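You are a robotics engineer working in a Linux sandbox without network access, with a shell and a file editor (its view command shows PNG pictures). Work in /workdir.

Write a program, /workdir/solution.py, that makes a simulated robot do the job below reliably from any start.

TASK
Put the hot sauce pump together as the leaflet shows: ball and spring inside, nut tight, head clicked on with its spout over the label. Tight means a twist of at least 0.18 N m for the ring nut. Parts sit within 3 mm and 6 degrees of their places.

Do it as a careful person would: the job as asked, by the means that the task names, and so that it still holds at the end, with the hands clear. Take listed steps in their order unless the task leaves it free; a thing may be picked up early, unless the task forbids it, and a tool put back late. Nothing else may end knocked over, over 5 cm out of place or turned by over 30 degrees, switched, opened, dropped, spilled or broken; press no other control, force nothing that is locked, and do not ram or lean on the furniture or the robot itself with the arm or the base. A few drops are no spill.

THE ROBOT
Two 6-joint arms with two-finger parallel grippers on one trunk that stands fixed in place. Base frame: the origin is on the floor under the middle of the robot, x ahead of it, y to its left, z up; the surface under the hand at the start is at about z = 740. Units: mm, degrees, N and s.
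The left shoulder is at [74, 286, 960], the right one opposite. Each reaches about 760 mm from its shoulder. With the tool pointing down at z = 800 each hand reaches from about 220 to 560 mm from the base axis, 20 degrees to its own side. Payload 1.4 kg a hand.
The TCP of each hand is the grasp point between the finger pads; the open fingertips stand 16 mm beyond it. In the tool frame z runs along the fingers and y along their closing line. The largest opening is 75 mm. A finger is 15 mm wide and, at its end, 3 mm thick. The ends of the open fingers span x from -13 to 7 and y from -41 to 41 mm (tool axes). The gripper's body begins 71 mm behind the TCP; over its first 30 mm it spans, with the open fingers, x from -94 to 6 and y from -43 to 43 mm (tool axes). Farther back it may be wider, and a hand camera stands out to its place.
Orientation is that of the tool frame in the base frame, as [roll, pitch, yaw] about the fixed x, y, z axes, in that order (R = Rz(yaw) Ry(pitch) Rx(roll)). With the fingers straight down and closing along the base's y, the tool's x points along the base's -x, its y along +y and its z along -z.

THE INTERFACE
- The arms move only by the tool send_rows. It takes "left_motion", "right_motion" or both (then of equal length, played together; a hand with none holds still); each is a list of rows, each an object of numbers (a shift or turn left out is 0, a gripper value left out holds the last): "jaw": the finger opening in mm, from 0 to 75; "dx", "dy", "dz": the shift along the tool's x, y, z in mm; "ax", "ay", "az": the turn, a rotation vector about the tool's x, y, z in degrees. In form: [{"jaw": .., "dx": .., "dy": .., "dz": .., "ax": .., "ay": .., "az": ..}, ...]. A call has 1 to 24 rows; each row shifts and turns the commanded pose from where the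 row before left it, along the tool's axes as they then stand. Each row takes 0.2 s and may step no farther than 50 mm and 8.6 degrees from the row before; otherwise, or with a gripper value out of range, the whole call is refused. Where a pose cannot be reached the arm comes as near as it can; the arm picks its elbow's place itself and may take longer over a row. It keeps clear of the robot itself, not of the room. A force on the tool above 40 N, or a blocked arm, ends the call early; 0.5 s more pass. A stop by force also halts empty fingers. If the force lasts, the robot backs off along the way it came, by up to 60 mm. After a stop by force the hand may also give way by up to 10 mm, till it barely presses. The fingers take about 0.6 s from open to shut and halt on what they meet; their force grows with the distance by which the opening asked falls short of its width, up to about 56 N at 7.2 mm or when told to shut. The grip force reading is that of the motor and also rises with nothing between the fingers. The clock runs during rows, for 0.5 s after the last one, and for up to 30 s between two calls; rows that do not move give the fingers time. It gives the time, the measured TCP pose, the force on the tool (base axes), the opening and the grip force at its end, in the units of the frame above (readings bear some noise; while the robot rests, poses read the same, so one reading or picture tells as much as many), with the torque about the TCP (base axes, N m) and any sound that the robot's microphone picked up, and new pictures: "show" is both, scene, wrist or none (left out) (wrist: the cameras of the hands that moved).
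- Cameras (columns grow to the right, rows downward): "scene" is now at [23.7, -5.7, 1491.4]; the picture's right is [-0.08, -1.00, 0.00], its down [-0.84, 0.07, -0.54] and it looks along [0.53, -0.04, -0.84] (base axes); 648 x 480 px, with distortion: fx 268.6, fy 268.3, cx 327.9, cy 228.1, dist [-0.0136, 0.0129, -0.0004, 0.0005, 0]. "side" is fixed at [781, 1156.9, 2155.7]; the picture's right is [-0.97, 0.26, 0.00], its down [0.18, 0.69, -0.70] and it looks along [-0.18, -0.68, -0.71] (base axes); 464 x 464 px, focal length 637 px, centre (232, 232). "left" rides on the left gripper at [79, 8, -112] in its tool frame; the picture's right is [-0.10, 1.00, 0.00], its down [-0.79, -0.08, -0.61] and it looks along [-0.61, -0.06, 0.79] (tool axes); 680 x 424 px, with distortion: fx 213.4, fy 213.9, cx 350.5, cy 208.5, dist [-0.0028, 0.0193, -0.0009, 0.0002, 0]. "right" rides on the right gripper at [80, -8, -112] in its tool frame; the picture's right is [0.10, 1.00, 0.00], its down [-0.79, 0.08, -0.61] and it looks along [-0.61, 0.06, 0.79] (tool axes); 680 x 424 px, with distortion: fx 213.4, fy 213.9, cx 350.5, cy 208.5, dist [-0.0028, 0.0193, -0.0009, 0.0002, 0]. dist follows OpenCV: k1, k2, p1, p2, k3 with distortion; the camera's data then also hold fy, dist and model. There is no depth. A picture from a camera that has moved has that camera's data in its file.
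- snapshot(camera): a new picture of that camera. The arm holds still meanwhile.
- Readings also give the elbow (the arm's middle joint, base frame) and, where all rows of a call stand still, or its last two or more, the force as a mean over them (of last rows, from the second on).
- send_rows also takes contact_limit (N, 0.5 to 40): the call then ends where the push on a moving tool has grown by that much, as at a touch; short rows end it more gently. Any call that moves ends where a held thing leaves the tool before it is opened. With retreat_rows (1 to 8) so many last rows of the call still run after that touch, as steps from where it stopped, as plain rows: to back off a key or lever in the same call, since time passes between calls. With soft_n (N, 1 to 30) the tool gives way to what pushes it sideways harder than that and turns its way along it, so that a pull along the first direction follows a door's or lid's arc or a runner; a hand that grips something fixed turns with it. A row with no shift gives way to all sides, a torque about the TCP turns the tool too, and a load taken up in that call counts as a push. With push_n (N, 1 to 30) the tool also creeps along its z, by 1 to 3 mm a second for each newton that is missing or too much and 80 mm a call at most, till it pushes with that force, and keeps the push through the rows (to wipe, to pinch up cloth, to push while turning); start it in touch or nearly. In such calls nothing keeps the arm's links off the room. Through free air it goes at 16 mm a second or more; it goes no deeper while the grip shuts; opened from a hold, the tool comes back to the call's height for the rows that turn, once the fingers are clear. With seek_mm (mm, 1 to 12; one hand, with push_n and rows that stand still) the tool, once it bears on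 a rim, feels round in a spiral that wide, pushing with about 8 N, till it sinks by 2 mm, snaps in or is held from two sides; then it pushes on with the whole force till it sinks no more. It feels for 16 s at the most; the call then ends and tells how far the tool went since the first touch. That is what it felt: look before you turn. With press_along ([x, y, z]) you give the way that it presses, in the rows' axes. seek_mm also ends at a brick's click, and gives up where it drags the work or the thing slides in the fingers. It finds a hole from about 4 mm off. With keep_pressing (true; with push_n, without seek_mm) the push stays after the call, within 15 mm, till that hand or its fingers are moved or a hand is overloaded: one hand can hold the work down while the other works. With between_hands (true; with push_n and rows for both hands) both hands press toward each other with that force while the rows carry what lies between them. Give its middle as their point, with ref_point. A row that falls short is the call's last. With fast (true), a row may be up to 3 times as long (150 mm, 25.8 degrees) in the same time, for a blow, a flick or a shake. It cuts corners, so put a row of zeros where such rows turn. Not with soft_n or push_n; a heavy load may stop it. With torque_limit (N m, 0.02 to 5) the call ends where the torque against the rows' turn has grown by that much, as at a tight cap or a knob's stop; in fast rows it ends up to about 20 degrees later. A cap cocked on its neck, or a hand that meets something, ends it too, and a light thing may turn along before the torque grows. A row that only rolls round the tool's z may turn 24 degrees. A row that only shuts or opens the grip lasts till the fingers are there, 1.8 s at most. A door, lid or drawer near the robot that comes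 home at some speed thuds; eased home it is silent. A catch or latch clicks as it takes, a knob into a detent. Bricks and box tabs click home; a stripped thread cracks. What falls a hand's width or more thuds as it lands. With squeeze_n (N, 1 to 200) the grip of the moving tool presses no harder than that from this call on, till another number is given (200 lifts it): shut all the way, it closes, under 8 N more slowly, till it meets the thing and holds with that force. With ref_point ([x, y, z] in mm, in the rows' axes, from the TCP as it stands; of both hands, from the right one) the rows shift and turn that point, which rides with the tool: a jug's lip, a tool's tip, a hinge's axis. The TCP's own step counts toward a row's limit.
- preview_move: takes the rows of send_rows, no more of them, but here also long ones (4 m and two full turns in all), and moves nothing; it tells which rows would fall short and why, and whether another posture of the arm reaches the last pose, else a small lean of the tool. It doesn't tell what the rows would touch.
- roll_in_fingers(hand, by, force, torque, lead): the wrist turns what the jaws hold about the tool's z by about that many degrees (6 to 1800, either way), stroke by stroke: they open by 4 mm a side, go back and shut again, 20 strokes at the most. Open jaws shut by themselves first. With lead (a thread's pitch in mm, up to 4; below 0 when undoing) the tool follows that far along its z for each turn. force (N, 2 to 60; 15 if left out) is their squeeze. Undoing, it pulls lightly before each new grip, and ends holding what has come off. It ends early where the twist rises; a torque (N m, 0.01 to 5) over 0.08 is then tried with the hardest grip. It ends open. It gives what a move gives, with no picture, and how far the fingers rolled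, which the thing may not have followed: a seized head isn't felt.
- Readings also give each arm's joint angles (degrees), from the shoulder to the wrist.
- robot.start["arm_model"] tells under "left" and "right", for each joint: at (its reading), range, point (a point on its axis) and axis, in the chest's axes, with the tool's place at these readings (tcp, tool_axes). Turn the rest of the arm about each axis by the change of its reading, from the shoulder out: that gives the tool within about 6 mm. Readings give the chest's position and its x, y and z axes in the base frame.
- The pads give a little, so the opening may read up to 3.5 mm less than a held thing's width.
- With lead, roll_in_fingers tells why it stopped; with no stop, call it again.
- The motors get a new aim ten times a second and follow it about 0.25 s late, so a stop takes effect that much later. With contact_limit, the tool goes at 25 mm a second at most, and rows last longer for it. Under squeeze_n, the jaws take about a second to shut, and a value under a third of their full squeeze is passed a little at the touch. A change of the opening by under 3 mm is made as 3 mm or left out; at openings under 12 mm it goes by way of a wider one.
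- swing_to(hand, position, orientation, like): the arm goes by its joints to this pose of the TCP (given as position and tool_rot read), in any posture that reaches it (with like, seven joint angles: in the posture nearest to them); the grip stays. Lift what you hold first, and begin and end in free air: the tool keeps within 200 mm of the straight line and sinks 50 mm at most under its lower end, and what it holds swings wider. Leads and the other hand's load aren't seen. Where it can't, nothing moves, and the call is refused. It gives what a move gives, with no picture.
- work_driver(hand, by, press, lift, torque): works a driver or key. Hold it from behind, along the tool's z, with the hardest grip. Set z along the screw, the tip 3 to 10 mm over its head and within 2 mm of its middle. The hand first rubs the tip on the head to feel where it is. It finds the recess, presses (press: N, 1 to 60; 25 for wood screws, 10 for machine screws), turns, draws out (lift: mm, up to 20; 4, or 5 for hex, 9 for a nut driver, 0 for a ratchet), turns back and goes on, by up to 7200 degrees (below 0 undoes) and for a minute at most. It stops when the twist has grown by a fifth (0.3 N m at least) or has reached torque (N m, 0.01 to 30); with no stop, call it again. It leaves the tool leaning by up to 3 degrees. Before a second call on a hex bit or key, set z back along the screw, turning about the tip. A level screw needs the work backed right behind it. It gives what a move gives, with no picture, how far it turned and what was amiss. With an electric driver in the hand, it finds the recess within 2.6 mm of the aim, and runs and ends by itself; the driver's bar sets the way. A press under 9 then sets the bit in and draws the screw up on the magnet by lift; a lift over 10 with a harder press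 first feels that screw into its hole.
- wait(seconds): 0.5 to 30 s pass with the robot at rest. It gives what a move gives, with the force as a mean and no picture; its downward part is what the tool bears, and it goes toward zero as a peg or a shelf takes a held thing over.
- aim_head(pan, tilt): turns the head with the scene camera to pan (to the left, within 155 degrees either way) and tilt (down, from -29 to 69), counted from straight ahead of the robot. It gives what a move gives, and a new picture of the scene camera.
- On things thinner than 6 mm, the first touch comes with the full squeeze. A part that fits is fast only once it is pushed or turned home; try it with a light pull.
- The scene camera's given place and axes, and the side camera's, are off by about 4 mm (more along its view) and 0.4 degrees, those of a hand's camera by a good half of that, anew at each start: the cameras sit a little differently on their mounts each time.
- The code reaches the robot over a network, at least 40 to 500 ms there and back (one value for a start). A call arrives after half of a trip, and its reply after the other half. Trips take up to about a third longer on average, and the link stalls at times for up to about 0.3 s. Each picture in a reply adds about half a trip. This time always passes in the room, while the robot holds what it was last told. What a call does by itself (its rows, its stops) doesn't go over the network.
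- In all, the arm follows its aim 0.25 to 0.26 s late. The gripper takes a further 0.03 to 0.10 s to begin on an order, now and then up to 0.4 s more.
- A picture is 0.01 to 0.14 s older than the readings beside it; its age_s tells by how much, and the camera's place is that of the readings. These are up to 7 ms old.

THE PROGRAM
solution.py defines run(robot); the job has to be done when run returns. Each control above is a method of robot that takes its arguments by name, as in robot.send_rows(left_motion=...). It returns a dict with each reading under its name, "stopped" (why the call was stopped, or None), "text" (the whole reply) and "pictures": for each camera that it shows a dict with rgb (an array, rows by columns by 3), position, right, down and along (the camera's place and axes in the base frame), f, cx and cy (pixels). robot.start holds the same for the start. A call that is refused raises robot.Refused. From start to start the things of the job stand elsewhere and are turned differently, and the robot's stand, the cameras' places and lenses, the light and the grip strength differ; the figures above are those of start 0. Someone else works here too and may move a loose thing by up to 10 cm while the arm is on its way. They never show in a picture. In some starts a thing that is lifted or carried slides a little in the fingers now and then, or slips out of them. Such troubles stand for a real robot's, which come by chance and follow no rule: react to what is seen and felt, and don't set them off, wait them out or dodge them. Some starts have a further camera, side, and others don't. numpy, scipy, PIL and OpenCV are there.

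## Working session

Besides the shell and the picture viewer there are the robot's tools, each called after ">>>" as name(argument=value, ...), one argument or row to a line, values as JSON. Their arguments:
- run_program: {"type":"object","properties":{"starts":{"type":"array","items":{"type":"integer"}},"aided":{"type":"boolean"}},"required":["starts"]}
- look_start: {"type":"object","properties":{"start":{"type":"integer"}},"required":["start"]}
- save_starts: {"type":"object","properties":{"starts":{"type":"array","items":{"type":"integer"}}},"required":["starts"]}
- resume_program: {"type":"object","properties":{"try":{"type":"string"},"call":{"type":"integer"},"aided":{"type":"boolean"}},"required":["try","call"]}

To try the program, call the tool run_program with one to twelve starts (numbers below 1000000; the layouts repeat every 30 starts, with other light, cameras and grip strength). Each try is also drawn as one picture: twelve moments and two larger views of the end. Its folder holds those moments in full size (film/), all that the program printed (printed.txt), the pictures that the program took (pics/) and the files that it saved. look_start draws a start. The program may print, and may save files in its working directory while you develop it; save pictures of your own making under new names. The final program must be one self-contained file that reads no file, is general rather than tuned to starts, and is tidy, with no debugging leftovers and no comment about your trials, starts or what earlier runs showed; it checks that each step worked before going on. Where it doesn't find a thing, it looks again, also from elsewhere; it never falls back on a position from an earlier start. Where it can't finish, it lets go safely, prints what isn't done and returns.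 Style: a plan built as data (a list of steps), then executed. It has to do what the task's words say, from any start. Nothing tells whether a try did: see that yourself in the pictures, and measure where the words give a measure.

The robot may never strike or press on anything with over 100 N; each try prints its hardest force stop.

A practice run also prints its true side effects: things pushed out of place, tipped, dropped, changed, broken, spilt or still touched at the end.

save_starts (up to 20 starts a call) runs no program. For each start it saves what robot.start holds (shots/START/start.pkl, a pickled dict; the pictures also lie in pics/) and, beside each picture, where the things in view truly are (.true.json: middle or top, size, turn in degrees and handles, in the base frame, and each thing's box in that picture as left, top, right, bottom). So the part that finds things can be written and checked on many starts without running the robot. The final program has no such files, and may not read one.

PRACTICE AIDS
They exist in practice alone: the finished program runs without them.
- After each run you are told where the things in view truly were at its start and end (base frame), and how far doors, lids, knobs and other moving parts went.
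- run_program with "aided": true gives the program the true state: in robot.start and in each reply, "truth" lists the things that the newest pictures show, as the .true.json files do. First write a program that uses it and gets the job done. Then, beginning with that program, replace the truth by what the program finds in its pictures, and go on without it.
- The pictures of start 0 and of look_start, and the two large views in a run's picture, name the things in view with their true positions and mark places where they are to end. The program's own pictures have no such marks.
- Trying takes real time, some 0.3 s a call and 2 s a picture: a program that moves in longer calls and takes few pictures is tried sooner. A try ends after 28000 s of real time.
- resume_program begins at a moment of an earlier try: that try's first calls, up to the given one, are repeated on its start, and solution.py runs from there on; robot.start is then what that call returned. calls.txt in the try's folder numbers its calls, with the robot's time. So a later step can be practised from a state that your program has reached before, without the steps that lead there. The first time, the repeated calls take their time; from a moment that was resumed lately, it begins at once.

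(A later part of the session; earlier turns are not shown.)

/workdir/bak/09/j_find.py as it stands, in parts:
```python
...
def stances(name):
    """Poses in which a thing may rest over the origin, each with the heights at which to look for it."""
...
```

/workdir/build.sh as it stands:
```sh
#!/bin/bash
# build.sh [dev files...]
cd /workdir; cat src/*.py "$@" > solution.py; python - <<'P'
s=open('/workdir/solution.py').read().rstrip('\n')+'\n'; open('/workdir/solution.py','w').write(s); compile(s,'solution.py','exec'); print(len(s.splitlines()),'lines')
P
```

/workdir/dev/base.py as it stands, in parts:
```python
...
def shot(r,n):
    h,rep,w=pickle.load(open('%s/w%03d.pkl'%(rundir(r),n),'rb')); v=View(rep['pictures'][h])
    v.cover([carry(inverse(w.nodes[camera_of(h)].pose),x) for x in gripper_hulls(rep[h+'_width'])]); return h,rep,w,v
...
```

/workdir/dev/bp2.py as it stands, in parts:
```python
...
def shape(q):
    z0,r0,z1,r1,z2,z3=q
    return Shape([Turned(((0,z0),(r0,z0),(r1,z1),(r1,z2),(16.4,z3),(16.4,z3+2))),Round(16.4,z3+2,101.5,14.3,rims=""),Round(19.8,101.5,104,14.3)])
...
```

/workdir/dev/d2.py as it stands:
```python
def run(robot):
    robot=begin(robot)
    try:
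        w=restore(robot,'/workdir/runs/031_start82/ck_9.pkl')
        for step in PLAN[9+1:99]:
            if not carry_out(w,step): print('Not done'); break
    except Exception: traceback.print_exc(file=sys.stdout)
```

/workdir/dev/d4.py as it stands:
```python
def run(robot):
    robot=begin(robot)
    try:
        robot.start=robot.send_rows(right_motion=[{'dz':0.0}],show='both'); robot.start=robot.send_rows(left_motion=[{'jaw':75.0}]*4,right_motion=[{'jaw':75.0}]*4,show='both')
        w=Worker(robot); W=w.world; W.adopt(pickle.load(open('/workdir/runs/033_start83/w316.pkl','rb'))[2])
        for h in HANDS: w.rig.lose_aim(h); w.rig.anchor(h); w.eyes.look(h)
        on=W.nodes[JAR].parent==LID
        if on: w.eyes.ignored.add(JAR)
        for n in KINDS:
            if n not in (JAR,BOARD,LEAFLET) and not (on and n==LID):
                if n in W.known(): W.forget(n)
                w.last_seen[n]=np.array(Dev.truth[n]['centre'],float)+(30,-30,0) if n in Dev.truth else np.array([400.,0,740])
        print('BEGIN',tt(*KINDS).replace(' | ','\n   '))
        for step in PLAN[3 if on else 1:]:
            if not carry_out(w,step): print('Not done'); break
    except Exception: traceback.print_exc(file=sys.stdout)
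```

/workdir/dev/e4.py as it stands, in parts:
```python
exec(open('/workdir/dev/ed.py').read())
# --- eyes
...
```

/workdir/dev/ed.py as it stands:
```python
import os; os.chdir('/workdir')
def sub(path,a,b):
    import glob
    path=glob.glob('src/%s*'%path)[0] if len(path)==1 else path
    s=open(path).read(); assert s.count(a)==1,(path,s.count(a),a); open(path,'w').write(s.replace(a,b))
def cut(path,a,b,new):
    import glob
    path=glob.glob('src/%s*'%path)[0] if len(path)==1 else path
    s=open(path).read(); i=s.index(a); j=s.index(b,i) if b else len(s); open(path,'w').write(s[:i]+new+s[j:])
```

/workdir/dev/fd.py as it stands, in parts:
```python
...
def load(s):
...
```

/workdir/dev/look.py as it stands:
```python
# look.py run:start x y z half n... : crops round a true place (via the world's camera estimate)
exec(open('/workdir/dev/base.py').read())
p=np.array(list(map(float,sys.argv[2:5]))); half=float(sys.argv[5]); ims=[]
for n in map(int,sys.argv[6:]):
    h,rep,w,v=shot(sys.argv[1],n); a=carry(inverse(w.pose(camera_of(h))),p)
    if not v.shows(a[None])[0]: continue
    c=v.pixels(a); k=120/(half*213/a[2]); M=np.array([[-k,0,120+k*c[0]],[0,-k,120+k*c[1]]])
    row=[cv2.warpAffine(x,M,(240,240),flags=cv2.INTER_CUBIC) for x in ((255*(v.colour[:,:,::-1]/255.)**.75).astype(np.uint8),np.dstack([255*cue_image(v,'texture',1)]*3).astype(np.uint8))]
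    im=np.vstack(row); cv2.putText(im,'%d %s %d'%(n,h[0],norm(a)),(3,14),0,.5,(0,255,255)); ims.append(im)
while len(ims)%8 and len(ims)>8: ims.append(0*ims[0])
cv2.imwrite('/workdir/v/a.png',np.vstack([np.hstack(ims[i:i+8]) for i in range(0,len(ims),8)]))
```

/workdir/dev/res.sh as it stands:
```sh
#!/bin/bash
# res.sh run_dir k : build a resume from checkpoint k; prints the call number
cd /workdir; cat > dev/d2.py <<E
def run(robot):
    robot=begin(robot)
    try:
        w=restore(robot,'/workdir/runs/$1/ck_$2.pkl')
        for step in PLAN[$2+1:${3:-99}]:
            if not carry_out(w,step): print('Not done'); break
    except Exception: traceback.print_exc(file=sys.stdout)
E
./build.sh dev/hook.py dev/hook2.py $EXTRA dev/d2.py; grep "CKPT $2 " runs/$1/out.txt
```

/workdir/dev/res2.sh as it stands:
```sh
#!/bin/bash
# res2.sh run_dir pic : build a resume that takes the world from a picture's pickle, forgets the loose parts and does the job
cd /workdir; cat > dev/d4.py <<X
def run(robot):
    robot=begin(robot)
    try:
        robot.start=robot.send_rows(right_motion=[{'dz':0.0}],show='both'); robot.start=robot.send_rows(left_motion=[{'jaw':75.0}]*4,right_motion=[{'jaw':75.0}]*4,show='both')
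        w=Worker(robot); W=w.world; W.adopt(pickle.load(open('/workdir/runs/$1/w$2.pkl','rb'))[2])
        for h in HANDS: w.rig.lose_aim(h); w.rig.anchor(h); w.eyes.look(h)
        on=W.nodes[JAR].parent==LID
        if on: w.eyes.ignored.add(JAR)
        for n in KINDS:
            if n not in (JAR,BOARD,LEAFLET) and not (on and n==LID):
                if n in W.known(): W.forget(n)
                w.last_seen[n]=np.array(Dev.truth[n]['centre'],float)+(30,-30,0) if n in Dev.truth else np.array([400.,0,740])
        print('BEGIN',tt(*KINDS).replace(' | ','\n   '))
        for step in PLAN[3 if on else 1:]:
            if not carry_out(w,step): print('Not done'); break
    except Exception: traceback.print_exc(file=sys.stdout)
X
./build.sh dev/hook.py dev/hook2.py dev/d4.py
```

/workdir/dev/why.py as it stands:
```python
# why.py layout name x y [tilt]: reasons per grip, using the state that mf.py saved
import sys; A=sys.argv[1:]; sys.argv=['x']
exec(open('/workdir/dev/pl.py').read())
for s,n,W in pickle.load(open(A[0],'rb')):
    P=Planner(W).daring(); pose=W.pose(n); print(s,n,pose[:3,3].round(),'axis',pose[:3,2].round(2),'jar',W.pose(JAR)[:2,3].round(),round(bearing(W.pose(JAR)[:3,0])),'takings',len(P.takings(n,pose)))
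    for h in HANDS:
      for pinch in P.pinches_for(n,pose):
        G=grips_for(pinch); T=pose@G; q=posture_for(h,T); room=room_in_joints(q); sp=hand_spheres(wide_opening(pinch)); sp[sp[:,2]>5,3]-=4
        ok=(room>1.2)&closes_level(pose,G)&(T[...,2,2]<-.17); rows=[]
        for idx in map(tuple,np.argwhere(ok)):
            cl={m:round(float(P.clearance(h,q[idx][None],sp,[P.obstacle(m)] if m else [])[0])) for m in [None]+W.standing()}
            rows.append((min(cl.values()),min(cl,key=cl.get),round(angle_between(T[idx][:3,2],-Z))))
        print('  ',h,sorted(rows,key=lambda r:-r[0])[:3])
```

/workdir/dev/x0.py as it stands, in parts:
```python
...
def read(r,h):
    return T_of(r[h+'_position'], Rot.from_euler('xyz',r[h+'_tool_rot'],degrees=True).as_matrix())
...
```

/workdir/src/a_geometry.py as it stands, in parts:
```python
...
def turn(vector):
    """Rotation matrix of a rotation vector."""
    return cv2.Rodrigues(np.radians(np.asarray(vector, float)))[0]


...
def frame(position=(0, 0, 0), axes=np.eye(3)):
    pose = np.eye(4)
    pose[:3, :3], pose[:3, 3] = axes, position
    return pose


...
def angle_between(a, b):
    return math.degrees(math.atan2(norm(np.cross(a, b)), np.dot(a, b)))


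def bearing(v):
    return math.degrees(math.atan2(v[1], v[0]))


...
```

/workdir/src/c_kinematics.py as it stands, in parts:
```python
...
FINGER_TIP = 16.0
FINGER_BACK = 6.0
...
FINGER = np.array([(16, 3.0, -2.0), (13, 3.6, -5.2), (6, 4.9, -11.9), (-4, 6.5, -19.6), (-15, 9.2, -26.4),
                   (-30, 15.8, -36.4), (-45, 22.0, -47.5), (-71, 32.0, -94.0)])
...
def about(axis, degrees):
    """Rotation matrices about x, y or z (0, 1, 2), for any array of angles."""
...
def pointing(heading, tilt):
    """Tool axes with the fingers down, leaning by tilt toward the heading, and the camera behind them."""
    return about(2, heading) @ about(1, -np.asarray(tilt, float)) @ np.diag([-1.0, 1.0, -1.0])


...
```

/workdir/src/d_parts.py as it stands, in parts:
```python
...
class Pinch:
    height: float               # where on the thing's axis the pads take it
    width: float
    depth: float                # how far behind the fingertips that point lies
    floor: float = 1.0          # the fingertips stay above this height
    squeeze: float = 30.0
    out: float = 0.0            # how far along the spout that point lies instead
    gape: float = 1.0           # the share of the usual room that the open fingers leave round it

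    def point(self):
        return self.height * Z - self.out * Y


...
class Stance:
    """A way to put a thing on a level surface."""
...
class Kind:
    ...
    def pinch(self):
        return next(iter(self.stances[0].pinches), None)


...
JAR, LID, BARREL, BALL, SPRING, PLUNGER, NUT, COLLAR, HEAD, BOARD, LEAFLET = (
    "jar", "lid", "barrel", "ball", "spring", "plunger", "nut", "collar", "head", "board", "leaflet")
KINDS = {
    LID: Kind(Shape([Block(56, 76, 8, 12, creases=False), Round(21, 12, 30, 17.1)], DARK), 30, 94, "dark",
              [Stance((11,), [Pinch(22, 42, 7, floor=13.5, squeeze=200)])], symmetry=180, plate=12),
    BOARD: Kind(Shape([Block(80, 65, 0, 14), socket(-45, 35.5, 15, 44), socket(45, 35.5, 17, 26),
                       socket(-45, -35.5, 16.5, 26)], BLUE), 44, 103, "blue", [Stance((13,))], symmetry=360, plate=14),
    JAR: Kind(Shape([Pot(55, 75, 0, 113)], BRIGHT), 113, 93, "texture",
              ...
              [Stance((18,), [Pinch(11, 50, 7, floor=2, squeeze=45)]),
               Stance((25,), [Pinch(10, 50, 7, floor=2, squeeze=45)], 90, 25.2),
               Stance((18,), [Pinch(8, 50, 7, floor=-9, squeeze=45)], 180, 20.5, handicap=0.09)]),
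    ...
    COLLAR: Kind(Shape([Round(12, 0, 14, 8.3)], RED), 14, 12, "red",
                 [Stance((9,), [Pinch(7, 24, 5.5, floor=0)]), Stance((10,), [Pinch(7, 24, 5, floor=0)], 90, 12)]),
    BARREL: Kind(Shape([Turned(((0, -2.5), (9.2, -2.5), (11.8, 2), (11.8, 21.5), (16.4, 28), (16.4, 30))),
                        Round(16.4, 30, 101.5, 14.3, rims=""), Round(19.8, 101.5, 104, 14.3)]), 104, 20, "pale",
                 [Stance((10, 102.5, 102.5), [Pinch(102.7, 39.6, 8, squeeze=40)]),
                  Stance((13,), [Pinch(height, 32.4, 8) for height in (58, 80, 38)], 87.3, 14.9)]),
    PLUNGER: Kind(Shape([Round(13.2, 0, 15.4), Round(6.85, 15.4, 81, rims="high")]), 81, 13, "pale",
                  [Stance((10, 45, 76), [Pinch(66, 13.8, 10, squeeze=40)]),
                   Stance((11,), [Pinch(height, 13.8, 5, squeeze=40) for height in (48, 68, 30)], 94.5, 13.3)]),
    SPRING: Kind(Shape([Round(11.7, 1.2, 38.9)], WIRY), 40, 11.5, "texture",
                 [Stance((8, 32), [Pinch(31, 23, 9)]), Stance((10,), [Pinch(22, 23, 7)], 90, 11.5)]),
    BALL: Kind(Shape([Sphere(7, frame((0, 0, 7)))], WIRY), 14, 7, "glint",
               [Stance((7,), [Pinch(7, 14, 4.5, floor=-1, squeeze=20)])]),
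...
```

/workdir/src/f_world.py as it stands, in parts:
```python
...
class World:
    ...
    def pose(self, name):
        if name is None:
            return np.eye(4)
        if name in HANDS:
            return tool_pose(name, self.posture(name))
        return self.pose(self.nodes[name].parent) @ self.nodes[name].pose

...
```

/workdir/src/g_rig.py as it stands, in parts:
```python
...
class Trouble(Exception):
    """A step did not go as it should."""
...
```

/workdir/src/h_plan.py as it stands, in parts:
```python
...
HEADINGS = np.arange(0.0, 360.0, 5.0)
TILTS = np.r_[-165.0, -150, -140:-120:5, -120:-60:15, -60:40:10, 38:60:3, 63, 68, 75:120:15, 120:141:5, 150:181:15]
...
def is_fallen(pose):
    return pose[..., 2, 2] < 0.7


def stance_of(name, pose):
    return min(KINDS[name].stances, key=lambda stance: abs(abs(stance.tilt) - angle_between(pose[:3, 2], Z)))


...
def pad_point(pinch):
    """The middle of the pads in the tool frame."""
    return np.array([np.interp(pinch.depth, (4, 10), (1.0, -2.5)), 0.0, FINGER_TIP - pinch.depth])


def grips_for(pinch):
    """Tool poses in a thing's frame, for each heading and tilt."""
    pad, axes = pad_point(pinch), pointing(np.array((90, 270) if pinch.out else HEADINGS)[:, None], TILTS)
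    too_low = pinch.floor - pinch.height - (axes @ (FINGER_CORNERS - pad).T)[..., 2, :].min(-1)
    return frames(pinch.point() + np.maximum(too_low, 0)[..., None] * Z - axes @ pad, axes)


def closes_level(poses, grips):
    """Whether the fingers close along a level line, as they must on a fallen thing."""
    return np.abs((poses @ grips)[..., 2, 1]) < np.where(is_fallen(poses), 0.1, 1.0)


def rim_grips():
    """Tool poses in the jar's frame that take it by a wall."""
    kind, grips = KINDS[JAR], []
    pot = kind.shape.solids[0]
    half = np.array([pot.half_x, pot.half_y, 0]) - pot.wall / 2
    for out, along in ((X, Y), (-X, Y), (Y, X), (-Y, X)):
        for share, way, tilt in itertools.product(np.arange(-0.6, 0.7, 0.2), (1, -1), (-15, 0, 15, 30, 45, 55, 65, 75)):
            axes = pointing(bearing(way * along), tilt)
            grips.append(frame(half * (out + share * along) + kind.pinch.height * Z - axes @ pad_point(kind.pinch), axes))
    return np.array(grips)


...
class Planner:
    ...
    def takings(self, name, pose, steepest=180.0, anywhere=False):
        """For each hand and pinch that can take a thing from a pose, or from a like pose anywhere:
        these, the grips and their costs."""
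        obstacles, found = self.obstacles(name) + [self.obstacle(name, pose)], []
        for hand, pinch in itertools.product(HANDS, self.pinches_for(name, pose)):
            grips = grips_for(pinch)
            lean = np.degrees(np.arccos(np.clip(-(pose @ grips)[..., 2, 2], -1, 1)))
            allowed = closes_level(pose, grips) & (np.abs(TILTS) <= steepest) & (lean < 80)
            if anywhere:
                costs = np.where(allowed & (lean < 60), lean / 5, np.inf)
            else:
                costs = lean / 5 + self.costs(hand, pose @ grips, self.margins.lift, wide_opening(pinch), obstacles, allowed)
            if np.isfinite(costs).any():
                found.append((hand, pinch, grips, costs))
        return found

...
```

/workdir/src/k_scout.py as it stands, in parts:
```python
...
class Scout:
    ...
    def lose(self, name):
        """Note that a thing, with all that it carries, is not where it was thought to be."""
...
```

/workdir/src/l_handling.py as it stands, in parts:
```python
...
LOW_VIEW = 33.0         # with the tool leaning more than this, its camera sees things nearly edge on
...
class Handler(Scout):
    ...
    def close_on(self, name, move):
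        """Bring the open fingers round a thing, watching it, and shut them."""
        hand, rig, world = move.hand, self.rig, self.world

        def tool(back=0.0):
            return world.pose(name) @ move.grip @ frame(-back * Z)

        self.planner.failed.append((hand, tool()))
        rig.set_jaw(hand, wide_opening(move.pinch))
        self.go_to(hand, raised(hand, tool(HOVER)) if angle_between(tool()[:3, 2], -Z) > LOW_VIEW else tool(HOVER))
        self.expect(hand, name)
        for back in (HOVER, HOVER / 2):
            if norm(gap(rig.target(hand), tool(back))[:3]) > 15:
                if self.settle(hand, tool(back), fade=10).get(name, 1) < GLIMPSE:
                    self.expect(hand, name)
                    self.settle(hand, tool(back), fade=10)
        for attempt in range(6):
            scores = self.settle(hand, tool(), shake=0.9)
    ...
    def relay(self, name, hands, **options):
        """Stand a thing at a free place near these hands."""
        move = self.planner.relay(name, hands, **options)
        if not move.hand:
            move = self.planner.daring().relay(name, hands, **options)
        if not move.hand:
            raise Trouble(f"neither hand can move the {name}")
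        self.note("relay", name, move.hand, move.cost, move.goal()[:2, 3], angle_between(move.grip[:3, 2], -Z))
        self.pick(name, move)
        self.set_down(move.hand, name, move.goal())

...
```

```bash
cd /workdir && n=$(ls runs/036_start83/w*.pkl | tail -1 | sed 's/.*w0*//; s/.pkl//'); echo $n; grep -A14 'relay spring left' runs/036_start83/out.txt | cut -c1-150; python - <<'E'
exec(open('/workdir/dev/base.py').read())
import glob
n=len(glob.glob('runs/036_start83/w*.pkl')); w=shot('036:83',n)[2]
p=frame((506,-151,764.5),turn(Z*(-169+180))@turn(90*X))
print(w.pose(BOARD)[:3,3],bearing(w.pose(BOARD)[:3,0]))
ck=pickle.load(open('runs/036_start83/ck_5.pkl','rb')); W=ck.world; print(W.pose(SPRING).round(2)); pickle.dump([(83,SPRING,W)],open('v/bad.pkl','wb'))
E
python dev/why.py v/bad.pkl; python dev/look.py 036:83 500 -135 760 70 $((n-1)) $n $((n-2)) $((n-3)) $((n-4)) $((n-5))
```

```text
193
  [293 3124s] relay spring left 103.88540349190767 [370. 360.] 40.0
    pic 171 l board 0.60 nut 0.67 collar 0.89 spring 0.61
    pic 172 l board 0.54 collar 0.68 spring 0.55
    pic 173 l board 0.49 nut 0.58 spring 0.64
      shifted spring 0.14->0.66 [14.21  1.06 -9.28  0.07  1.01  0.51]
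    pic 174 l board 0.40 nut 0.56 spring 0.66
  [305 3166s] pick miss [19.53 -2.17  4.6 ]
      shifted nut 0.63->0.96 [-11.63   3.97   9.49  -0.34  -1.12   0.16]
    pic 175 l board 0.40 nut 0.96 spring 0.14
  [306 3171s] pick miss [ 10.5  -23.83  16.93]
  !! TROUBLE the spring is not where it was @ give_lost < close_on < pick < relay < fetch
   after pick spring [497, -153] z[750, 780] yaw-174.0 tilt90
put the spring into the barrel: the spring is not where it was
  recover; truth: lid [315, 24] z[845, 875] yaw-111.0 tilt0 | jar [316, 25] z[740, 853] yaw-111.0 tilt0 | nut [588, -362] z[740, 761] yaw81.0 tilt180 
    pic 176 l board 0.00 nut 0.48 collar 0.72
[ 487.9  -169.11  738.76] -92.73847335859848
[[  -0.97   -0.     -0.25  508.01]
 [  -0.25    0.      0.97 -151.9 ]
 [  -0.      1.     -0.    764.32]
 [   0.      0.      0.      1.  ]]
83 spring [ 508. -152.  764.] axis [-0.25  0.97 -0.  ] jar [320.  30.] -110 takings 0
   left [(-9, 'board', 40), (-9, 'board', 50), (-9, None, 60)]
   right [(-9, 'board', 40), (-10, 'board', 30), (-10, 'board', 40)]
```

View /workdir/v/a.png

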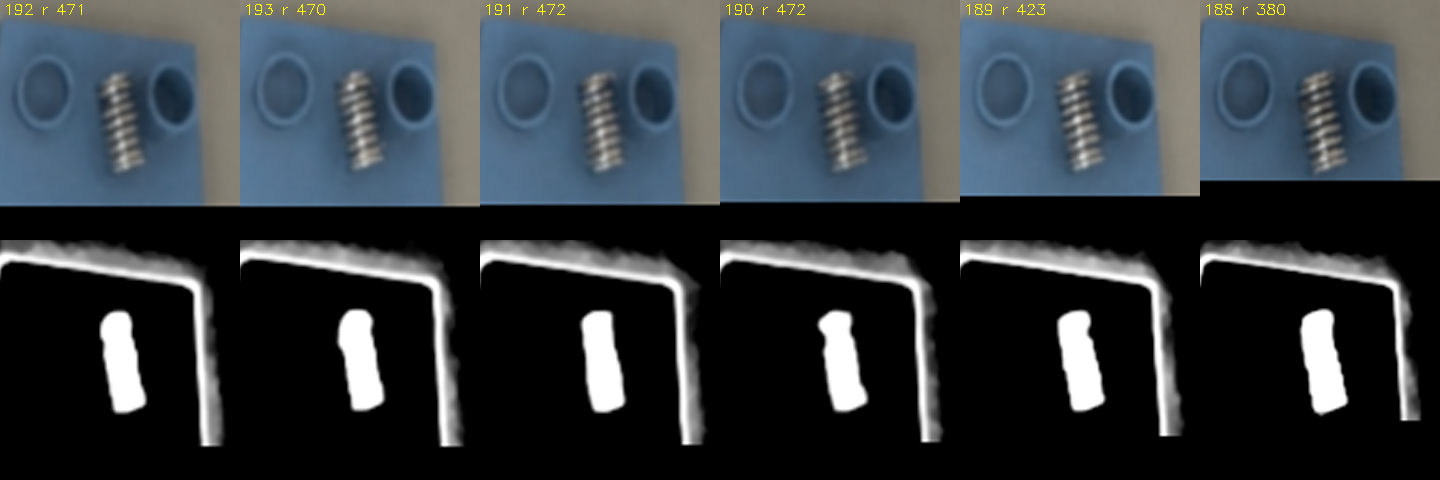

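```bash
cd /workdir && python - <<'E'
exec(open('/workdir/dev/ed.py').read())
sub('d','''    gape: float = 1.0 ''','''    bulges: tuple = ()          # the heights of wider sections, on which the fingers must not close
    gape: float = 1.0 ''')
sub('d','[Pinch(height, 32.4, 8) for height in (58, 80, 38)]','[Pinch(height, 32.4, 8, bulges=(103,)) for height in (58, 76, 38)]')
sub('d','[Pinch(height, 13.8, 5, squeeze=40) for height in (48, 68, 30)], 94.5, 13.3)','[Pinch(height, 13.8, 5, squeeze=40, bulges=(2, 15)) for height in (48, 68, 30)],\n                          94.5, 13.3)')
sub('d','Stance((10,), [Pinch(22, 23, 7)], 90, 11.5)','Stance((10,), [Pinch(height, 23, 7) for height in (22, 33, 8)], 90, 11.5)')
sub('h','''def rim_grips():''','''def misses_bulges(pinch, grips):
    """Whether the fingers close clear of the thing's wider sections."""
    clear, axes = np.ones(grips.shape[:-2], bool), grips[..., :3, :3]
    for height, aside in itertools.product(pinch.bulges, (-12, 0, 12)):
        offsets = height * Z + aside * np.cross(Z, axes[..., 1]) - grips[..., :3, 3]
        x, _, z = np.moveaxis(np.einsum("...i,...ij", offsets, axes), -1, 0)
        clear &= (z > FINGER_TIP + 2) | (x > FINGER_BACK + 2) | (x < np.interp(-z, -FINGER[:, 0], FINGER[:, 2]) - 2)
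    return clear


def rim_grips():''')
sub('h','allowed = closes_level(pose, grips) & (np.abs(TILTS) <= steepest) & (lean < 80)','allowed = closes_level(pose, grips) & misses_bulges(pinch, grips) & (np.abs(TILTS) <= steepest) & (lean < 80)')
sub('l','''        if not move.hand:
            raise Trouble(f"neither hand can move the {name}")''','''        if not move.hand:
            self.lose(name)
            raise Trouble(f"neither hand can move the {name}")''')
E
python - <<'E'
exec(open('/workdir/dev/base.py').read())
for n in (BARREL,PLUNGER):
    for p in KINDS[n].stances[1].pinches: print(n,p.height,TILTS[misses_bulges(p,grips_for(p))[0]].astype(int))
E
python dev/why.py v/bad.pkl
```

```text
barrel 58 [-165 -150 -140 -135 -130 -125 -120 -105  -90  -75  -60  -50  -40  -30   63   68   75   90  105  120  125  130  135  140  150  165  180]
barrel 76 [-165 -150 -140 -135 -130 -125 -120 -105  -90  -75  -60  -50   90  105  120  125  130  135  140  150  165  180]
barrel 38 [-165 -150 -140 -135 -130 -125 -120 -105  -90  -75  -60  -50  -40  -30  -20   56   59   63   68   75   90  105  120  125  130  135  140  150  165  180]
plunger 48 [-105  -90  -75  -60  -50  -40  -30  -20  -10    0   10   20   30   38   41   44   47   50   53   56   59   63   68   75   90  105  120  125  130  135  140]
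plunger 68 [-120 -105  -90  -75  -60  -50  -40  -30  -20  -10    0   10   20   30   38   41   44   47   50   53   56   59   63   68   75   90  105  120  125  130  135  140  150]
plunger 30 [-75 -60 -50 -40 -30 -20 -10   0  10  20  30  38  41  44  47  50  53  56  59  63  68  75  90 105]
83 spring [ 508. -152.  764.] axis [-0.25  0.97 -0.  ] jar [320.  30.] -110 takings 0
   left [(-9, 'board', 40), (-9, 'board', 50), (-9, None, 60)]
   left [(-7, 'board', 50), (-8, 'board', 40), (-8, 'board', 50)]
   left [(-12, 'board', 40), (-14, 'board', 50), (-14, 'board', 40)]
   right [(-9, 'board', 40), (-10, 'board', 30), (-10, 'board', 40)]
   right [(-6, 'board', 27), (-7, 'board', 43), (-7, 'board', 40)]
   right [(-5, 'board', 30), (-6, 'board', 45), (-6, 'board', 40)]
```

```bash
cd /workdir && python - <<'E'
exec(open('/workdir/dev/ed.py').read())
sub('d','''    bulges: tuple = () ''','''    endwise: bool = False       # the pads take it by its ends
    bulges: tuple = () ''')
sub('d','Stance((25,), [Pinch(10, 50, 7, floor=2, squeeze=45)], 90, 25.2)','Stance((25,), [Pinch(10, 50, 7, floor=2, squeeze=45), Pinch(10.2, 20.5, -4, endwise=True)], 90, 25.2)')
sub('d','''[Stance((9,), [Pinch(7, 24, 5.5, floor=0)]), Stance((10,), [Pinch(7, 24, 5, floor=0)], 90, 12)]),''','''[Stance((9,), [Pinch(7, 24, 5.5, floor=0)]),
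                  Stance((10,), [Pinch(7, 24, 5, floor=0), Pinch(7, 14, 4, endwise=True)], 90, 12)]),''')
sub('d','''[Stance((8, 32), [Pinch(31, 23, 9)]), Stance((10,), [Pinch(height, 23, 7) for height in (22, 33, 8)], 90, 11.5)]),''','''[Stance((8, 32), [Pinch(31, 23, 9)]),
                  Stance((10,), [Pinch(22, 23, 7), Pinch(33, 23, 7), Pinch(20, 39, 5, squeeze=8, endwise=True)], 90, 11.5)]),''')
sub('h','''    pad, axes = pad_point(pinch), pointing(np.array((90, 270) if pinch.out else HEADINGS)[:, None], TILTS)
''','''    pad, headings = pad_point(pinch), np.array((90, 270) if pinch.out else HEADINGS)[:, None]
    axes = about(2, headings) @ about(0, (90, -90)) if pinch.endwise else pointing(headings, TILTS)
''')
sub('h','np.where(is_fallen(poses), 0.1, 1.0)','np.where(is_fallen(poses), 0.1, 0.9)')
sub('h','''            lean = np.degrees(np.arccos(np.clip(-(pose @ grips)[..., 2, 2], -1, 1)))
            allowed = closes_level(pose, grips) & misses_bulges(pinch, grips) & (np.abs(TILTS) <= steepest) & (lean < 80)''','''            lean = lean_of(pose @ grips)
            allowed = closes_level(pose, grips) & misses_bulges(pinch, grips) & (lean_of(grips) < steepest + 1) & (lean < 80)''')
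sub('h','''def stance_of(name''','''def lean_of(tools):
    return np.degrees(np.arccos(np.clip(-tools[..., 2, 2], -1, 1)))


def stance_of(name''')
sub('l','angle_between(tool()[:3, 2], -Z) > LOW_VIEW','lean_of(tool()) > LOW_VIEW')
E
python dev/why.py v/bad.pkl; python dev/why.py v/bad0.pkl;  python dev/why.py v/bad1.pkl; grep -n 'CKPT' runs/036_start83/out.txt; dev/res.sh 036_start83 4
```

```text
83 spring [ 508. -152.  764.] axis [-0.25  0.97 -0.  ] jar [320.  30.] -110 takings 2
   left [(-9, 'board', 40), (-9, 'board', 50), (-9, None, 60)]
   left [(-7, 'board', 50), (-8, 'board', 40), (-8, 'board', 50)]
   left [(7, None, 55), (-4, 'board', 45), (-6, 'board', 50)]
   right [(-9, 'board', 40), (-10, 'board', 30), (-10, 'board', 40)]
   right [(-6, 'board', 27), (-7, 'board', 43), (-7, 'board', 40)]
   right [(7, 'spring', 0), (7, None, 55), (7, 'spring', 50)]
2 collar [299. 289. 752.] axis [-0.9   0.43  0.  ] jar [403. 231.] 32 takings 1
   left [(7, 'collar', 40), (7, 'collar', 40), (7, 'collar', 40)]
   left [(7, 'collar', 25), (7, 'collar', 30), (7, 'collar', 35)]
   right []
   right [(-5, 'jar', 55), (-9, 'jar', 45), (-11, 'jar', 50)]
23 nut [243. -38. 765.] axis [0.95 0.32 0.  ] jar [311.  44.] -112 takings 2
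   left [(7, 'nut', 45), (7, 'nut', 40), (7, 'nut', 35)]
   left [(6, 'nut', 5), (6, 'nut', 10), (6, 'nut', 15)]
   right [(3, 'lid', 50), (-2, 'lid', 50), (-2, 'lid', 45)]
   right [(6, 'nut', 5), (6, 'nut', 10), (6, 'nut', 15)]
23 nut [346.  31. 760.] axis [-0.  0. -1.] jar [311.  44.] -112 takings 0
   left [(-9, 'jar', 50), (-10, 'jar', 50), (-10, 'jar', 45)]
   right [(-9, 'jar', 50), (-10, 'jar', 50), (-10, 'jar', 50)]
311:CKPT 3 call 273
333:CKPT 4 call 293
399:CKPT 5 call 356
2710 lines
CKPT 4 call 293
```

>>> resume_program(
  try="036_start83",
  call=956,
  aided=true,
)

```text
start 83: the program ran to its end; ended at 4476 s after 339 calls; force stops 0; side effects: none; picture: runs/037_start83/film.png
truly, at the start (base frame, mm): steel sauce jar middle [521.0, -1.0, 796.0], turned -112.0 degrees; pump lid middle [263.0, 218.0, 755.0], turned -87.0 degrees; pump barrel middle [331.0, -229.0, 792.0], turned 14.0 degrees; valve ball middle [429.0, -120.0, 761.0], turned 50.0 degrees; pump spring middle [593.0, -168.0, 760.0], turned -71.0 degrees; pump plunger middle [474.0, -194.0, 794.0], turned 96.0 degrees; portion collar middle [377.0, -14.0, 747.0], turned -49.0 degrees; ring nut middle [408.0, -408.0, 750.0], turned -29.0 degrees; spout head middle [485.0, 220.0, 754.0], turned 173.0 degrees; drying board middle [479.0, -189.0, 762.0], turned -99.0 degrees
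truly, at the end (base frame, mm): steel sauce jar middle [316.0, 25.0, 796.0], turned -111.0 degrees; pump lid middle [316.0, 25.0, 860.0], turned -112.0 degrees; portion collar middle [316.0, 25.0, 889.0], turned -136.0 degrees; ring nut middle [316.0, 25.0, 871.0], turned -68.0 degrees; spout head middle [277.0, 40.0, 926.0], turned -111.0 degrees
```

```bash
cd /workdir; cat > dev/lo.sh <<'E'
grep -v '^ *pic' /workdir/runs/$1/out.txt | grep -v 'shifted\|recover;\|!! TROUBLE\|brought\|pick miss\|CKPT\|best ' | sed -E 's/([0-9]\.[0-9]{2})[0-9]+/\1/g' | cut -c1-${W:-150} | sed -n "${2:-1},${3:-130}p"
E
bash dev/lo.sh 037_start83
```

```text
===== put the spring into the barrel
  [0 3124s] relay spring right 42.58 [ 360.   -377.32] 90.00
  [9 3166s] grip 40.0 6.0
   after pick spring [484, -153] z[782, 814] yaw4.0 tilt90
  [15 3185s] set down [-0.24  0.91  0.54  0.11  0.03  0.21]
   after set_down spring [350, -364] z[735, 768] yaw-34.0 tilt90
  [18 3192s] relay spring right 45.72 [ 370. -390.] 56.0
  [28 3224s] grip 23.2 29.0
   after pick spring [350, -363] z[769, 801] yaw-34.0 tilt90
  [34 3246s] set down [ 1.11 -0.54 -0.38 -0.04 -0.41 -0.32]
   after set_down spring [351, -396] z[740, 780] yaw-111.0 tilt180
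  [37 3253s] fit spring right 15.90 10.0
  [45 3276s] grip 23.0 27.5
   after pick spring [349, -395] z[772, 813] yaw-112.0 tilt179
  [61 3333s] inside spring 0.74 81.19
  [61 3333s] confirm spring True None [-0.65 -0.43 -0.    0.01 -0.01  0.14]
  TRUTH spring [316, 25] z[805, 845] yaw-34.0 tilt180 | jar [316, 25] z[740, 853] yaw-111.0 tilt0 cpu 21
===== put the plunger into the barrel
  [61 3333s] relay plunger left 53.64 [349.81 394.97] 105.00
  [72 3387s] grip 13.0 35.2
   after pick plunger [415, 72] z[759, 802] yaw-9.0 tilt95
  [78 3408s] set down [ 2.02  1.46 -0.44  0.09  0.01  0.11]
   after set_down plunger [380, 349] z[729, 772] yaw24.0 tilt95
  [81 3415s] relay plunger left 45.92 [430. 360.] 68.0
  [95 3465s] grip 13.0 37.2
   after pick plunger [376, 351] z[755, 799] yaw25.0 tilt95
  [102 3488s] set down [ 2.43  0.25  2.42 -0.16 -0.81  0.11]
  [103 3491s] set down [ 5.25 -0.15  1.76 -0.07 -1.25  0.14]
   after set_down plunger [436, 348] z[740, 821] yaw167.0 tilt0
  [106 3498s] fit plunger left 15.35 10.0
  [114 3522s] grip 13.0 37.9
   after pick plunger [436, 349] z[775, 857] yaw167.0 tilt0
  [130 3585s] confirm plunger True 0.61 [-0.2   0.8  -0.64 -0.62 -0.36 -0.05]
  TRUTH plunger [315, 26] z[845, 926] yaw113.0 tilt0 | jar [316, 25] z[740, 853] yaw-111.0 tilt0 cpu 27
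===== set the ring nut on the neck
  [130 3585s] relay nut right 56.15 [ 370.  -349.5] 130.0
  [145 3643s] grip 49.0 41.7
   after pick nut [585, -362] z[767, 789] yaw81.0 tilt179
  [152 3667s] set down [ 1.69 -0.67  3.74 -0.94 -0.5   0.04]
  [153 3670s] set down [ 2.21 -1.76  3.37 -1.7  -0.27  0.58]
   after set_down nut [345, -369] z[732, 798] yaw178.0 tilt90
  [156 3677s] relay nut right 49.34 [ 370. -420.] 47.0
  [168 3717s] grip 47.8 40.6
   after pick nut [349, -370] z[768, 829] yaw178.0 tilt90
  [174 3739s] set down [ 1.4  -0.33  0.53 -0.09 -0.3  -0.11]
   after set_down nut [349, -429] z[740, 761] yaw-128.0 tilt0
  [177 3746s] fit nut right 18.26 10.0
  [185 3768s] grip 47.9 40.9
   after pick nut [349, -429] z[773, 794] yaw-128.0 tilt0
  [201 3833s] confirm nut True 0.33 [-0.26 -0.18  0.   -0.01 -0.01  0.  ]
  TRUTH nut [315, 24] z[870, 891] yaw-56.0 tilt0 | jar [316, 25] z[740, 853] yaw-111.0 tilt0 | plunger [315, 25] z[845, 926] yaw113.0 tilt0 cpu 17
===== tighten the ring nut
  [212 3903s] rolled 200.0 23.33 
  [218 3959s] rolled 200.0 21.66 
  [225 4017s] rolled 200.0 19.99 
  [231 4074s] rolled 200.0 18.33 
  [237 4107s] rolled 200.0 16.66 
   STOPPED roll_in_fingers the twist at the wrist rose to the torque asked for
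  [243 4135s] rolled 73.0 16.05 
   STOPPED roll_in_fingers the twist at the wrist rose to the torque asked for
  [251 4176s] rolled 0.0 16.05 
  TRUTH jar [316, 25] z[740, 853] yaw-111.0 tilt0 | nut [316, 25] z[861, 882] yaw-68.0 tilt0 cpu 3
===== put the portion collar over the rod
  [254 4186s] fit collar left 22.36 10.0
  [263 4215s] grip 22.9 27.9
   after pick collar [286, -109] z[771, 785] yaw-138.0 tilt1
  [277 4266s] confirm collar True 0.83 [ 0.96  1.34  2.44 -0.34 -0.52 -0.  ]
  TRUTH collar [316, 25] z[882, 896] yaw-140.0 tilt0 | jar [316, 25] z[740, 853] yaw-111.0 tilt0 | plunger [317, 25] z[845, 926] yaw110.0 tilt0 cpu 3
===== click the head on
  [277 4266s] relay head left 63.14 [ 370.   -408.12] 140.0
  [291 4319s] grip 11.0 39.1
   after pick head [382, 194] z[740, 778] yaw-27.0 tilt176
  [298 4345s] set down [-0.51 -1.03  7.21 -0.33 -0.15 -0.22]
  [299 4348s] set down [ 2.82 -5.62  6.94 -1.25 -0.75 -0.12]
   after set_down head [354, -369] z[740, 769] yaw-175.0 tilt0
  [304 4364s] fit head right 21.06 10.0
  [315 4397s] grip 37.0 58.8
   after pick head [350, -369] z[773, 802] yaw-174.0 tilt1
  [326 4440s] pressed 10 [2.0, 1.7, 11.4] 
  [327 4442s] pressed 16 [-0.8, -0.1, 14.2] 
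   SOUND ['heard: snap']
  [328 4444s] pressed 21 [0.9, 1.9, 19.5]  snap
  TRUTH head [277, 40] z[911, 941] yaw-111.0 tilt1 | jar [316, 25] z[740, 853] yaw-111.0 tilt0 | plunger [316, 25] z[845, 926] yaw112.0 tilt0 cpu 6
===== turn the spout over the label
  [337 4470s] spout [ 2.28 -0.06 -0.01 -0.23  1.05  0.5 ] 66.41
  TRUTH head [277, 40] z[911, 941] yaw-111.0 tilt1 | jar [316, 25] z[740, 853] yaw-111.0 tilt0 | plunger [316, 25] z[845, 926] yaw112.0 tilt0 cpu 0
===== take the hands away
  TRUTH lid [316, 25] z[845, 875] yaw-112.0 tilt0
     | board [483, -185] z[740, 784] yaw-99.0 tilt0
     | jar [316, 25] z[740, 853] yaw-111.0 tilt0
     | leaflet [803, -93] z[740, 1005] yaw-95.0 tilt0
     | nut [316, 25] z[861, 882] yaw-68.0 tilt0
     | head [277, 40] z[911, 941] yaw-111.0 tilt1
     | collar [316, 25] z[882, 896] yaw-136.0 tilt0
     | barrel [316, 25] z[774, 878] yaw-113.0 tilt0
     | plunger [316, 25] z[845, 926] yaw112.0 tilt0
     | spring [317, 25] z[805, 845] yaw-38.0 tilt180
     | ball [316, 24] z[784, 802] yaw116.0 tilt17 cpu 0
```

```bash
cd /workdir && mkdir -p bak/10 && cp src/* bak/10/ && dev/res2.sh 033_start77 307; rm -rf runs/01[5-9]_*/w*.pkl; df -h /workdir | tail -1
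```

```text
2719 lines
/dev/vda        252G   16G   66G  20% /
```

>>> resume_program(
  try="033_start77",
  call=646,
  aided=true,
)

```text
start 77: the program ran to its end; ended at 2822 s after 218 calls; force stops 0; side effects: none; picture: runs/038_start77/film.png
truly, at the start (base frame, mm): steel sauce jar middle [511.0, -22.0, 796.0], turned -3.0 degrees; pump lid middle [594.0, 153.0, 755.0], turned -101.0 degrees; pump barrel middle [483.0, -387.0, 792.0], turned 108.0 degrees; valve ball middle [533.0, -375.0, 747.0], turned -78.0 degrees; pump spring middle [596.0, -224.0, 774.0], turned -71.0 degrees; pump plunger middle [394.0, -113.0, 780.0], turned 32.0 degrees; portion collar middle [445.0, 161.0, 747.0], turned -2.0 degrees; ring nut middle [388.0, -199.0, 750.0], turned 0.0 degrees; spout head middle [313.0, -13.0, 754.0], turned -29.0 degrees; drying board middle [610.0, -217.0, 762.0], turned -116.0 degrees
truly, at the end (base frame, mm):
```

```bash
cd /workdir; W=170 bash dev/lo.sh 038_start77
```

```text
BEGIN lid [552, -95] z[739, 795] yaw-121.0 tilt10
   board [610, -217] z[740, 784] yaw-116.0 tilt0
   jar [295, 41] z[740, 853] yaw-5.0 tilt0
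   leaflet [829, -74] z[740, 1005] yaw-92.0 tilt0
   nut [470, -55] z[737, 776] yaw103.0 tilt164
   head [515, 213] z[740, 769] yaw116.0 tilt0
   collar [389, 235] z[740, 754] yaw33.0 tilt0
   barrel [527, -380] z[727, 787] yaw82.0 tilt87
   plunger [277, -126] z[731, 770] yaw-106.0 tilt95
   spring [548, -151] z[766, 811] yaw-89.0 tilt10
   ball [534, -451] z[737, 757] yaw60.0 tilt107
===== bring the jar within reach
  [11 2061s] found lid [(565 -93 740 m0.61 s0.30), (551 -87 740 m0.57 s0.25), (538 -66 740 m0.52 s0.20), (526 -84 740 m0.50 s0.19)]
  [21 2095s] found lid [(574 -96 740 m0.61 s0.29), (555 -88 739 m0.57 s0.18), (529 -84 740 m0.49 s0.17), (538 -69 740 m0.53 s0.14)]
  [30 2141s] found nut [(468 -49 760 m0.70 s0.42 I), (477 -54 739 m0.70 s0.37), (472 -51 783 m0.51 s0.42 I), (481 -78 763 m0.51 s0.23), (485 -88 788 m0.67 s0.18 L), (470 
  [40 2178s] found nut [(467 -50 760 m0.72 s0.42 I), (475 -56 739 m0.72 s0.33), (475 -78 783 m0.48 s0.27 I), (468 -58 765 m0.60 s0.21 L), (475 -78 763 m0.48 s0.24), (466 
  [47 2217s] found head [(479 195 739 m0.76 s0.75), (479 192 768 m0.85 s0.41 I)]
  [52 2238s] found collar [(390 237 739 m0.65 s0.76), (392 230 752 m0.60 s0.31 L), (389 243 752 m0.60 s0.30 L), (397 235 752 m0.61 s0.29 L), (384 238 752 m0.61 s0.28 L)]
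  [59 2263s] found barrel [(486 -377 754 m0.74 s0.51 L), (586 -381 754 m0.72 s0.23 L), (493 -378 740 m0.20 s0.12), (439 -414 740 m0.13 s0.11), (529 -576 740 m0.16 s0.09),
  [63 2284s] found barrel [(482 -376 754 m0.77 s0.69 L), (589 -381 754 m0.75 s0.20 L), (589 -378 740 m0.42 s0.11), (493 -375 740 m0.24 s0.11), (529 -576 740 m0.16 s0.12),
  [68 2305s] found plunger [(320 -118 753 m0.54 s0.62 L), (222 -132 753 m0.51 s0.40 L), (310 -126 740 m0.29 s0.21), (205 -201 740 m0.28 s0.20), (259 -141 740 m0.27 s0.20)
  [73 2330s] found spring [(560 -138 740 m0.36 s0.63), (564 -138 740 m0.45 s0.56), (552 -149 763 m0.53 s0.50), (554 -146 774 m0.43 s0.39 L), (554 -107 765 m0.53 s0.33 L),
  [77 2345s] found spring [(561 -130 740 m0.38 s0.63), (552 -147 763 m0.49 s0.46), (556 -110 765 m0.47 s0.42 L), (582 -136 765 m0.47 s0.41 L), (537 -127 765 m0.41 s0.37 L
  [82 2366s] found ball [(537 -451 739 m0.67 s0.69)]
  [82 2366s] jar path [[297.98, 46.59], [297.98, 46.59]] []
  TRUTH jar [295, 41] z[740, 853] yaw-5.0 tilt0 cpu 62
===== put the lid on the jar
  [82 2366s] fit lid right 22.68 10.0
  [92 2397s] grip 41.0 57.9
   after pick lid [552, -95] z[739, 795] yaw-121.0 tilt10
  [107 2455s] confirm lid True 0.70 [-2.19 -0.44  1.37 -0.22  0.74  0.49]
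  TRUTH lid [552, -95] z[739, 795] yaw-121.0 tilt10 | jar [295, 41] z[740, 853] yaw-5.0 tilt0 cpu 4
===== put the barrel into the lid
  [107 2455s] relay barrel right 39.06 [ 344.03 -345.02] 90.0
  [115 2490s] grip 30.4 28.5
   after pick barrel [527, -380] z[727, 787] yaw82.0 tilt87
  [121 2509s] set down [ 0.2  -0.21 -0.02 -0.17 -0.13  0.14]
   after set_down barrel [527, -380] z[727, 787] yaw82.0 tilt87
  [124 2516s] relay barrel right 43.35 [ 370. -360.] 63.0
  [132 2538s] grip 30.4 27.2
   after pick barrel [527, -380] z[727, 787] yaw82.0 tilt87
  [138 2560s] set down [ 4.98 -1.84  4.74 -0.46 -1.39 -0.51]
  [139 2563s] set down [10.51 -3.86  4.46 -1.02 -2.65 -0.88]
   after set_down barrel [527, -380] z[727, 787] yaw82.0 tilt87
  [142 2570s] fit barrel right 17.08 20.0
  [150 2593s] grip 38.0 37.2
   after pick barrel [527, -380] z[727, 787] yaw82.0 tilt87
  [166 2656s] confirm barrel True 0.73 [ 0.69  1.11  0.67  0.83 -0.32  0.01]
  TRUTH barrel [527, -380] z[727, 787] yaw82.0 tilt87 | jar [295, 41] z[740, 853] yaw-5.0 tilt0 cpu 19
===== drop the ball into the barrel
  [166 2656s] fit ball right 18.59 10.0
  [174 2682s] grip 12.6 18.1
   after pick ball [534, -451] z[737, 757] yaw60.0 tilt107
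  [186 2722s] inside ball 0.63 112.78
  [186 2722s] confirm ball True None [-0.28  0.87  0.    0.04 -0.   -0.32]
  TRUTH ball [534, -451] z[737, 757] yaw60.0 tilt107 | jar [295, 41] z[740, 853] yaw-5.0 tilt0 cpu 2
===== put the spring into the barrel
  [186 2722s] fit spring right 16.98 10.0
   after pick spring [546, -151] z[766, 811] yaw-89.0 tilt10
put the spring into the barrel: the spring is not where it was
  [208 2784s] found spring [(481 -54 751 m0.17 s0.46 L), (446 -25 751 m0.17 s0.42 L), (642 -150 751 m0.17 s0.31 L), (484 -72 740 m0.19 s0.30), (439 -42 740 m0.19 s0.29), 
Traceback (most recent call last):
  File "solution.py", line 2718, in run
    if not carry_out(w,step): print('Not done'); break
           ~~~~~~~~~^^^^^^^^
  File "solution.py", line 2684, in carry_out
    print('=====',step.what); t=time.process_time(); r=_carry_out(worker,step)
                                                       ~~~~~~~~~~^^^^^^^^^^^^^
  File "solution.py", line 2594, in carry_out
    step.skill(worker, *[step.fitting] if step.fitting else [])
    ~~~~~~~~~~^^^^^^^^^^^^^^^^^^^^^^^^^^^^^^^^^^^^^^^^^^^^^^^^^
  File "solution.py", line 2460, in fit
    self.install(fitting)
    ~~~~~~~~~~~~^^^^^^^^^
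  File "solution.py", line 2389, in install
    name, world, move = fitting.part, self.world, self.fetch(fitting)
                                                  ~~~~~~~~~~^^^^^^^^^
  File "solution.py", line 2317, in fetch
    self.locate_all()
    ~~~~~~~~~~~~~~~^^
  File "solution.py", line 1964, in locate_all
    self.locate(name)
    ~~~~~~~~~~~^^^^^^
  File "solution.py", line 1957, in locate
    if not self.search(name):
           ~~~~~~~~~~~^^^^^^
  File "solution.py", line 1953, in search
    self.identify(name, shots, middle, radius)
    ~~~~~~~~~~~~~^^^^^^^^^^^^^^^^^^^^^^^^^^^^^
  File "solution.py", line 1974, in identify
    found = self.finder.candidates(name, shots, middle, radius)
  File "solution.py", line 1801, in candidates
    found = [self.rated(name, guess, shots) for guess in self.guesses(name, shots, middle, radius)]
                                                         ~~~~~~~~~~~~^^^^^^^^^^^^^^^^^^^^^^^^^^^^^
  File "solution.py", line 1743, in guesses
    evidence, peaks = self.evidence(shots, KINDS[name].cue), {}
                      ~~~~~~~~~~~~~^^^^^^^^^^^^^^^^^^^^^^^^
  File "solution.py", line 1732, in evidence
    images = [cue_image(shot.view, key, table_colour) for key in (cue, "bench")] + [self.unexplained(shot, cue)]
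                                                                                    ~~~~~~~~~~~~~~~~^^^^^^^^^^^
  File "solution.py", line 1717, in unexplained
    ahead = carry(pose, Shape([solid]).edges(inverse(pose)[:3, 3], 6.0)[0])
                        ~~~~~~~~~~~~~~~~~~~~~~~~~~~~~~~~~~~~~~~~~~~~~~~^^^
IndexError: list index out of range
```

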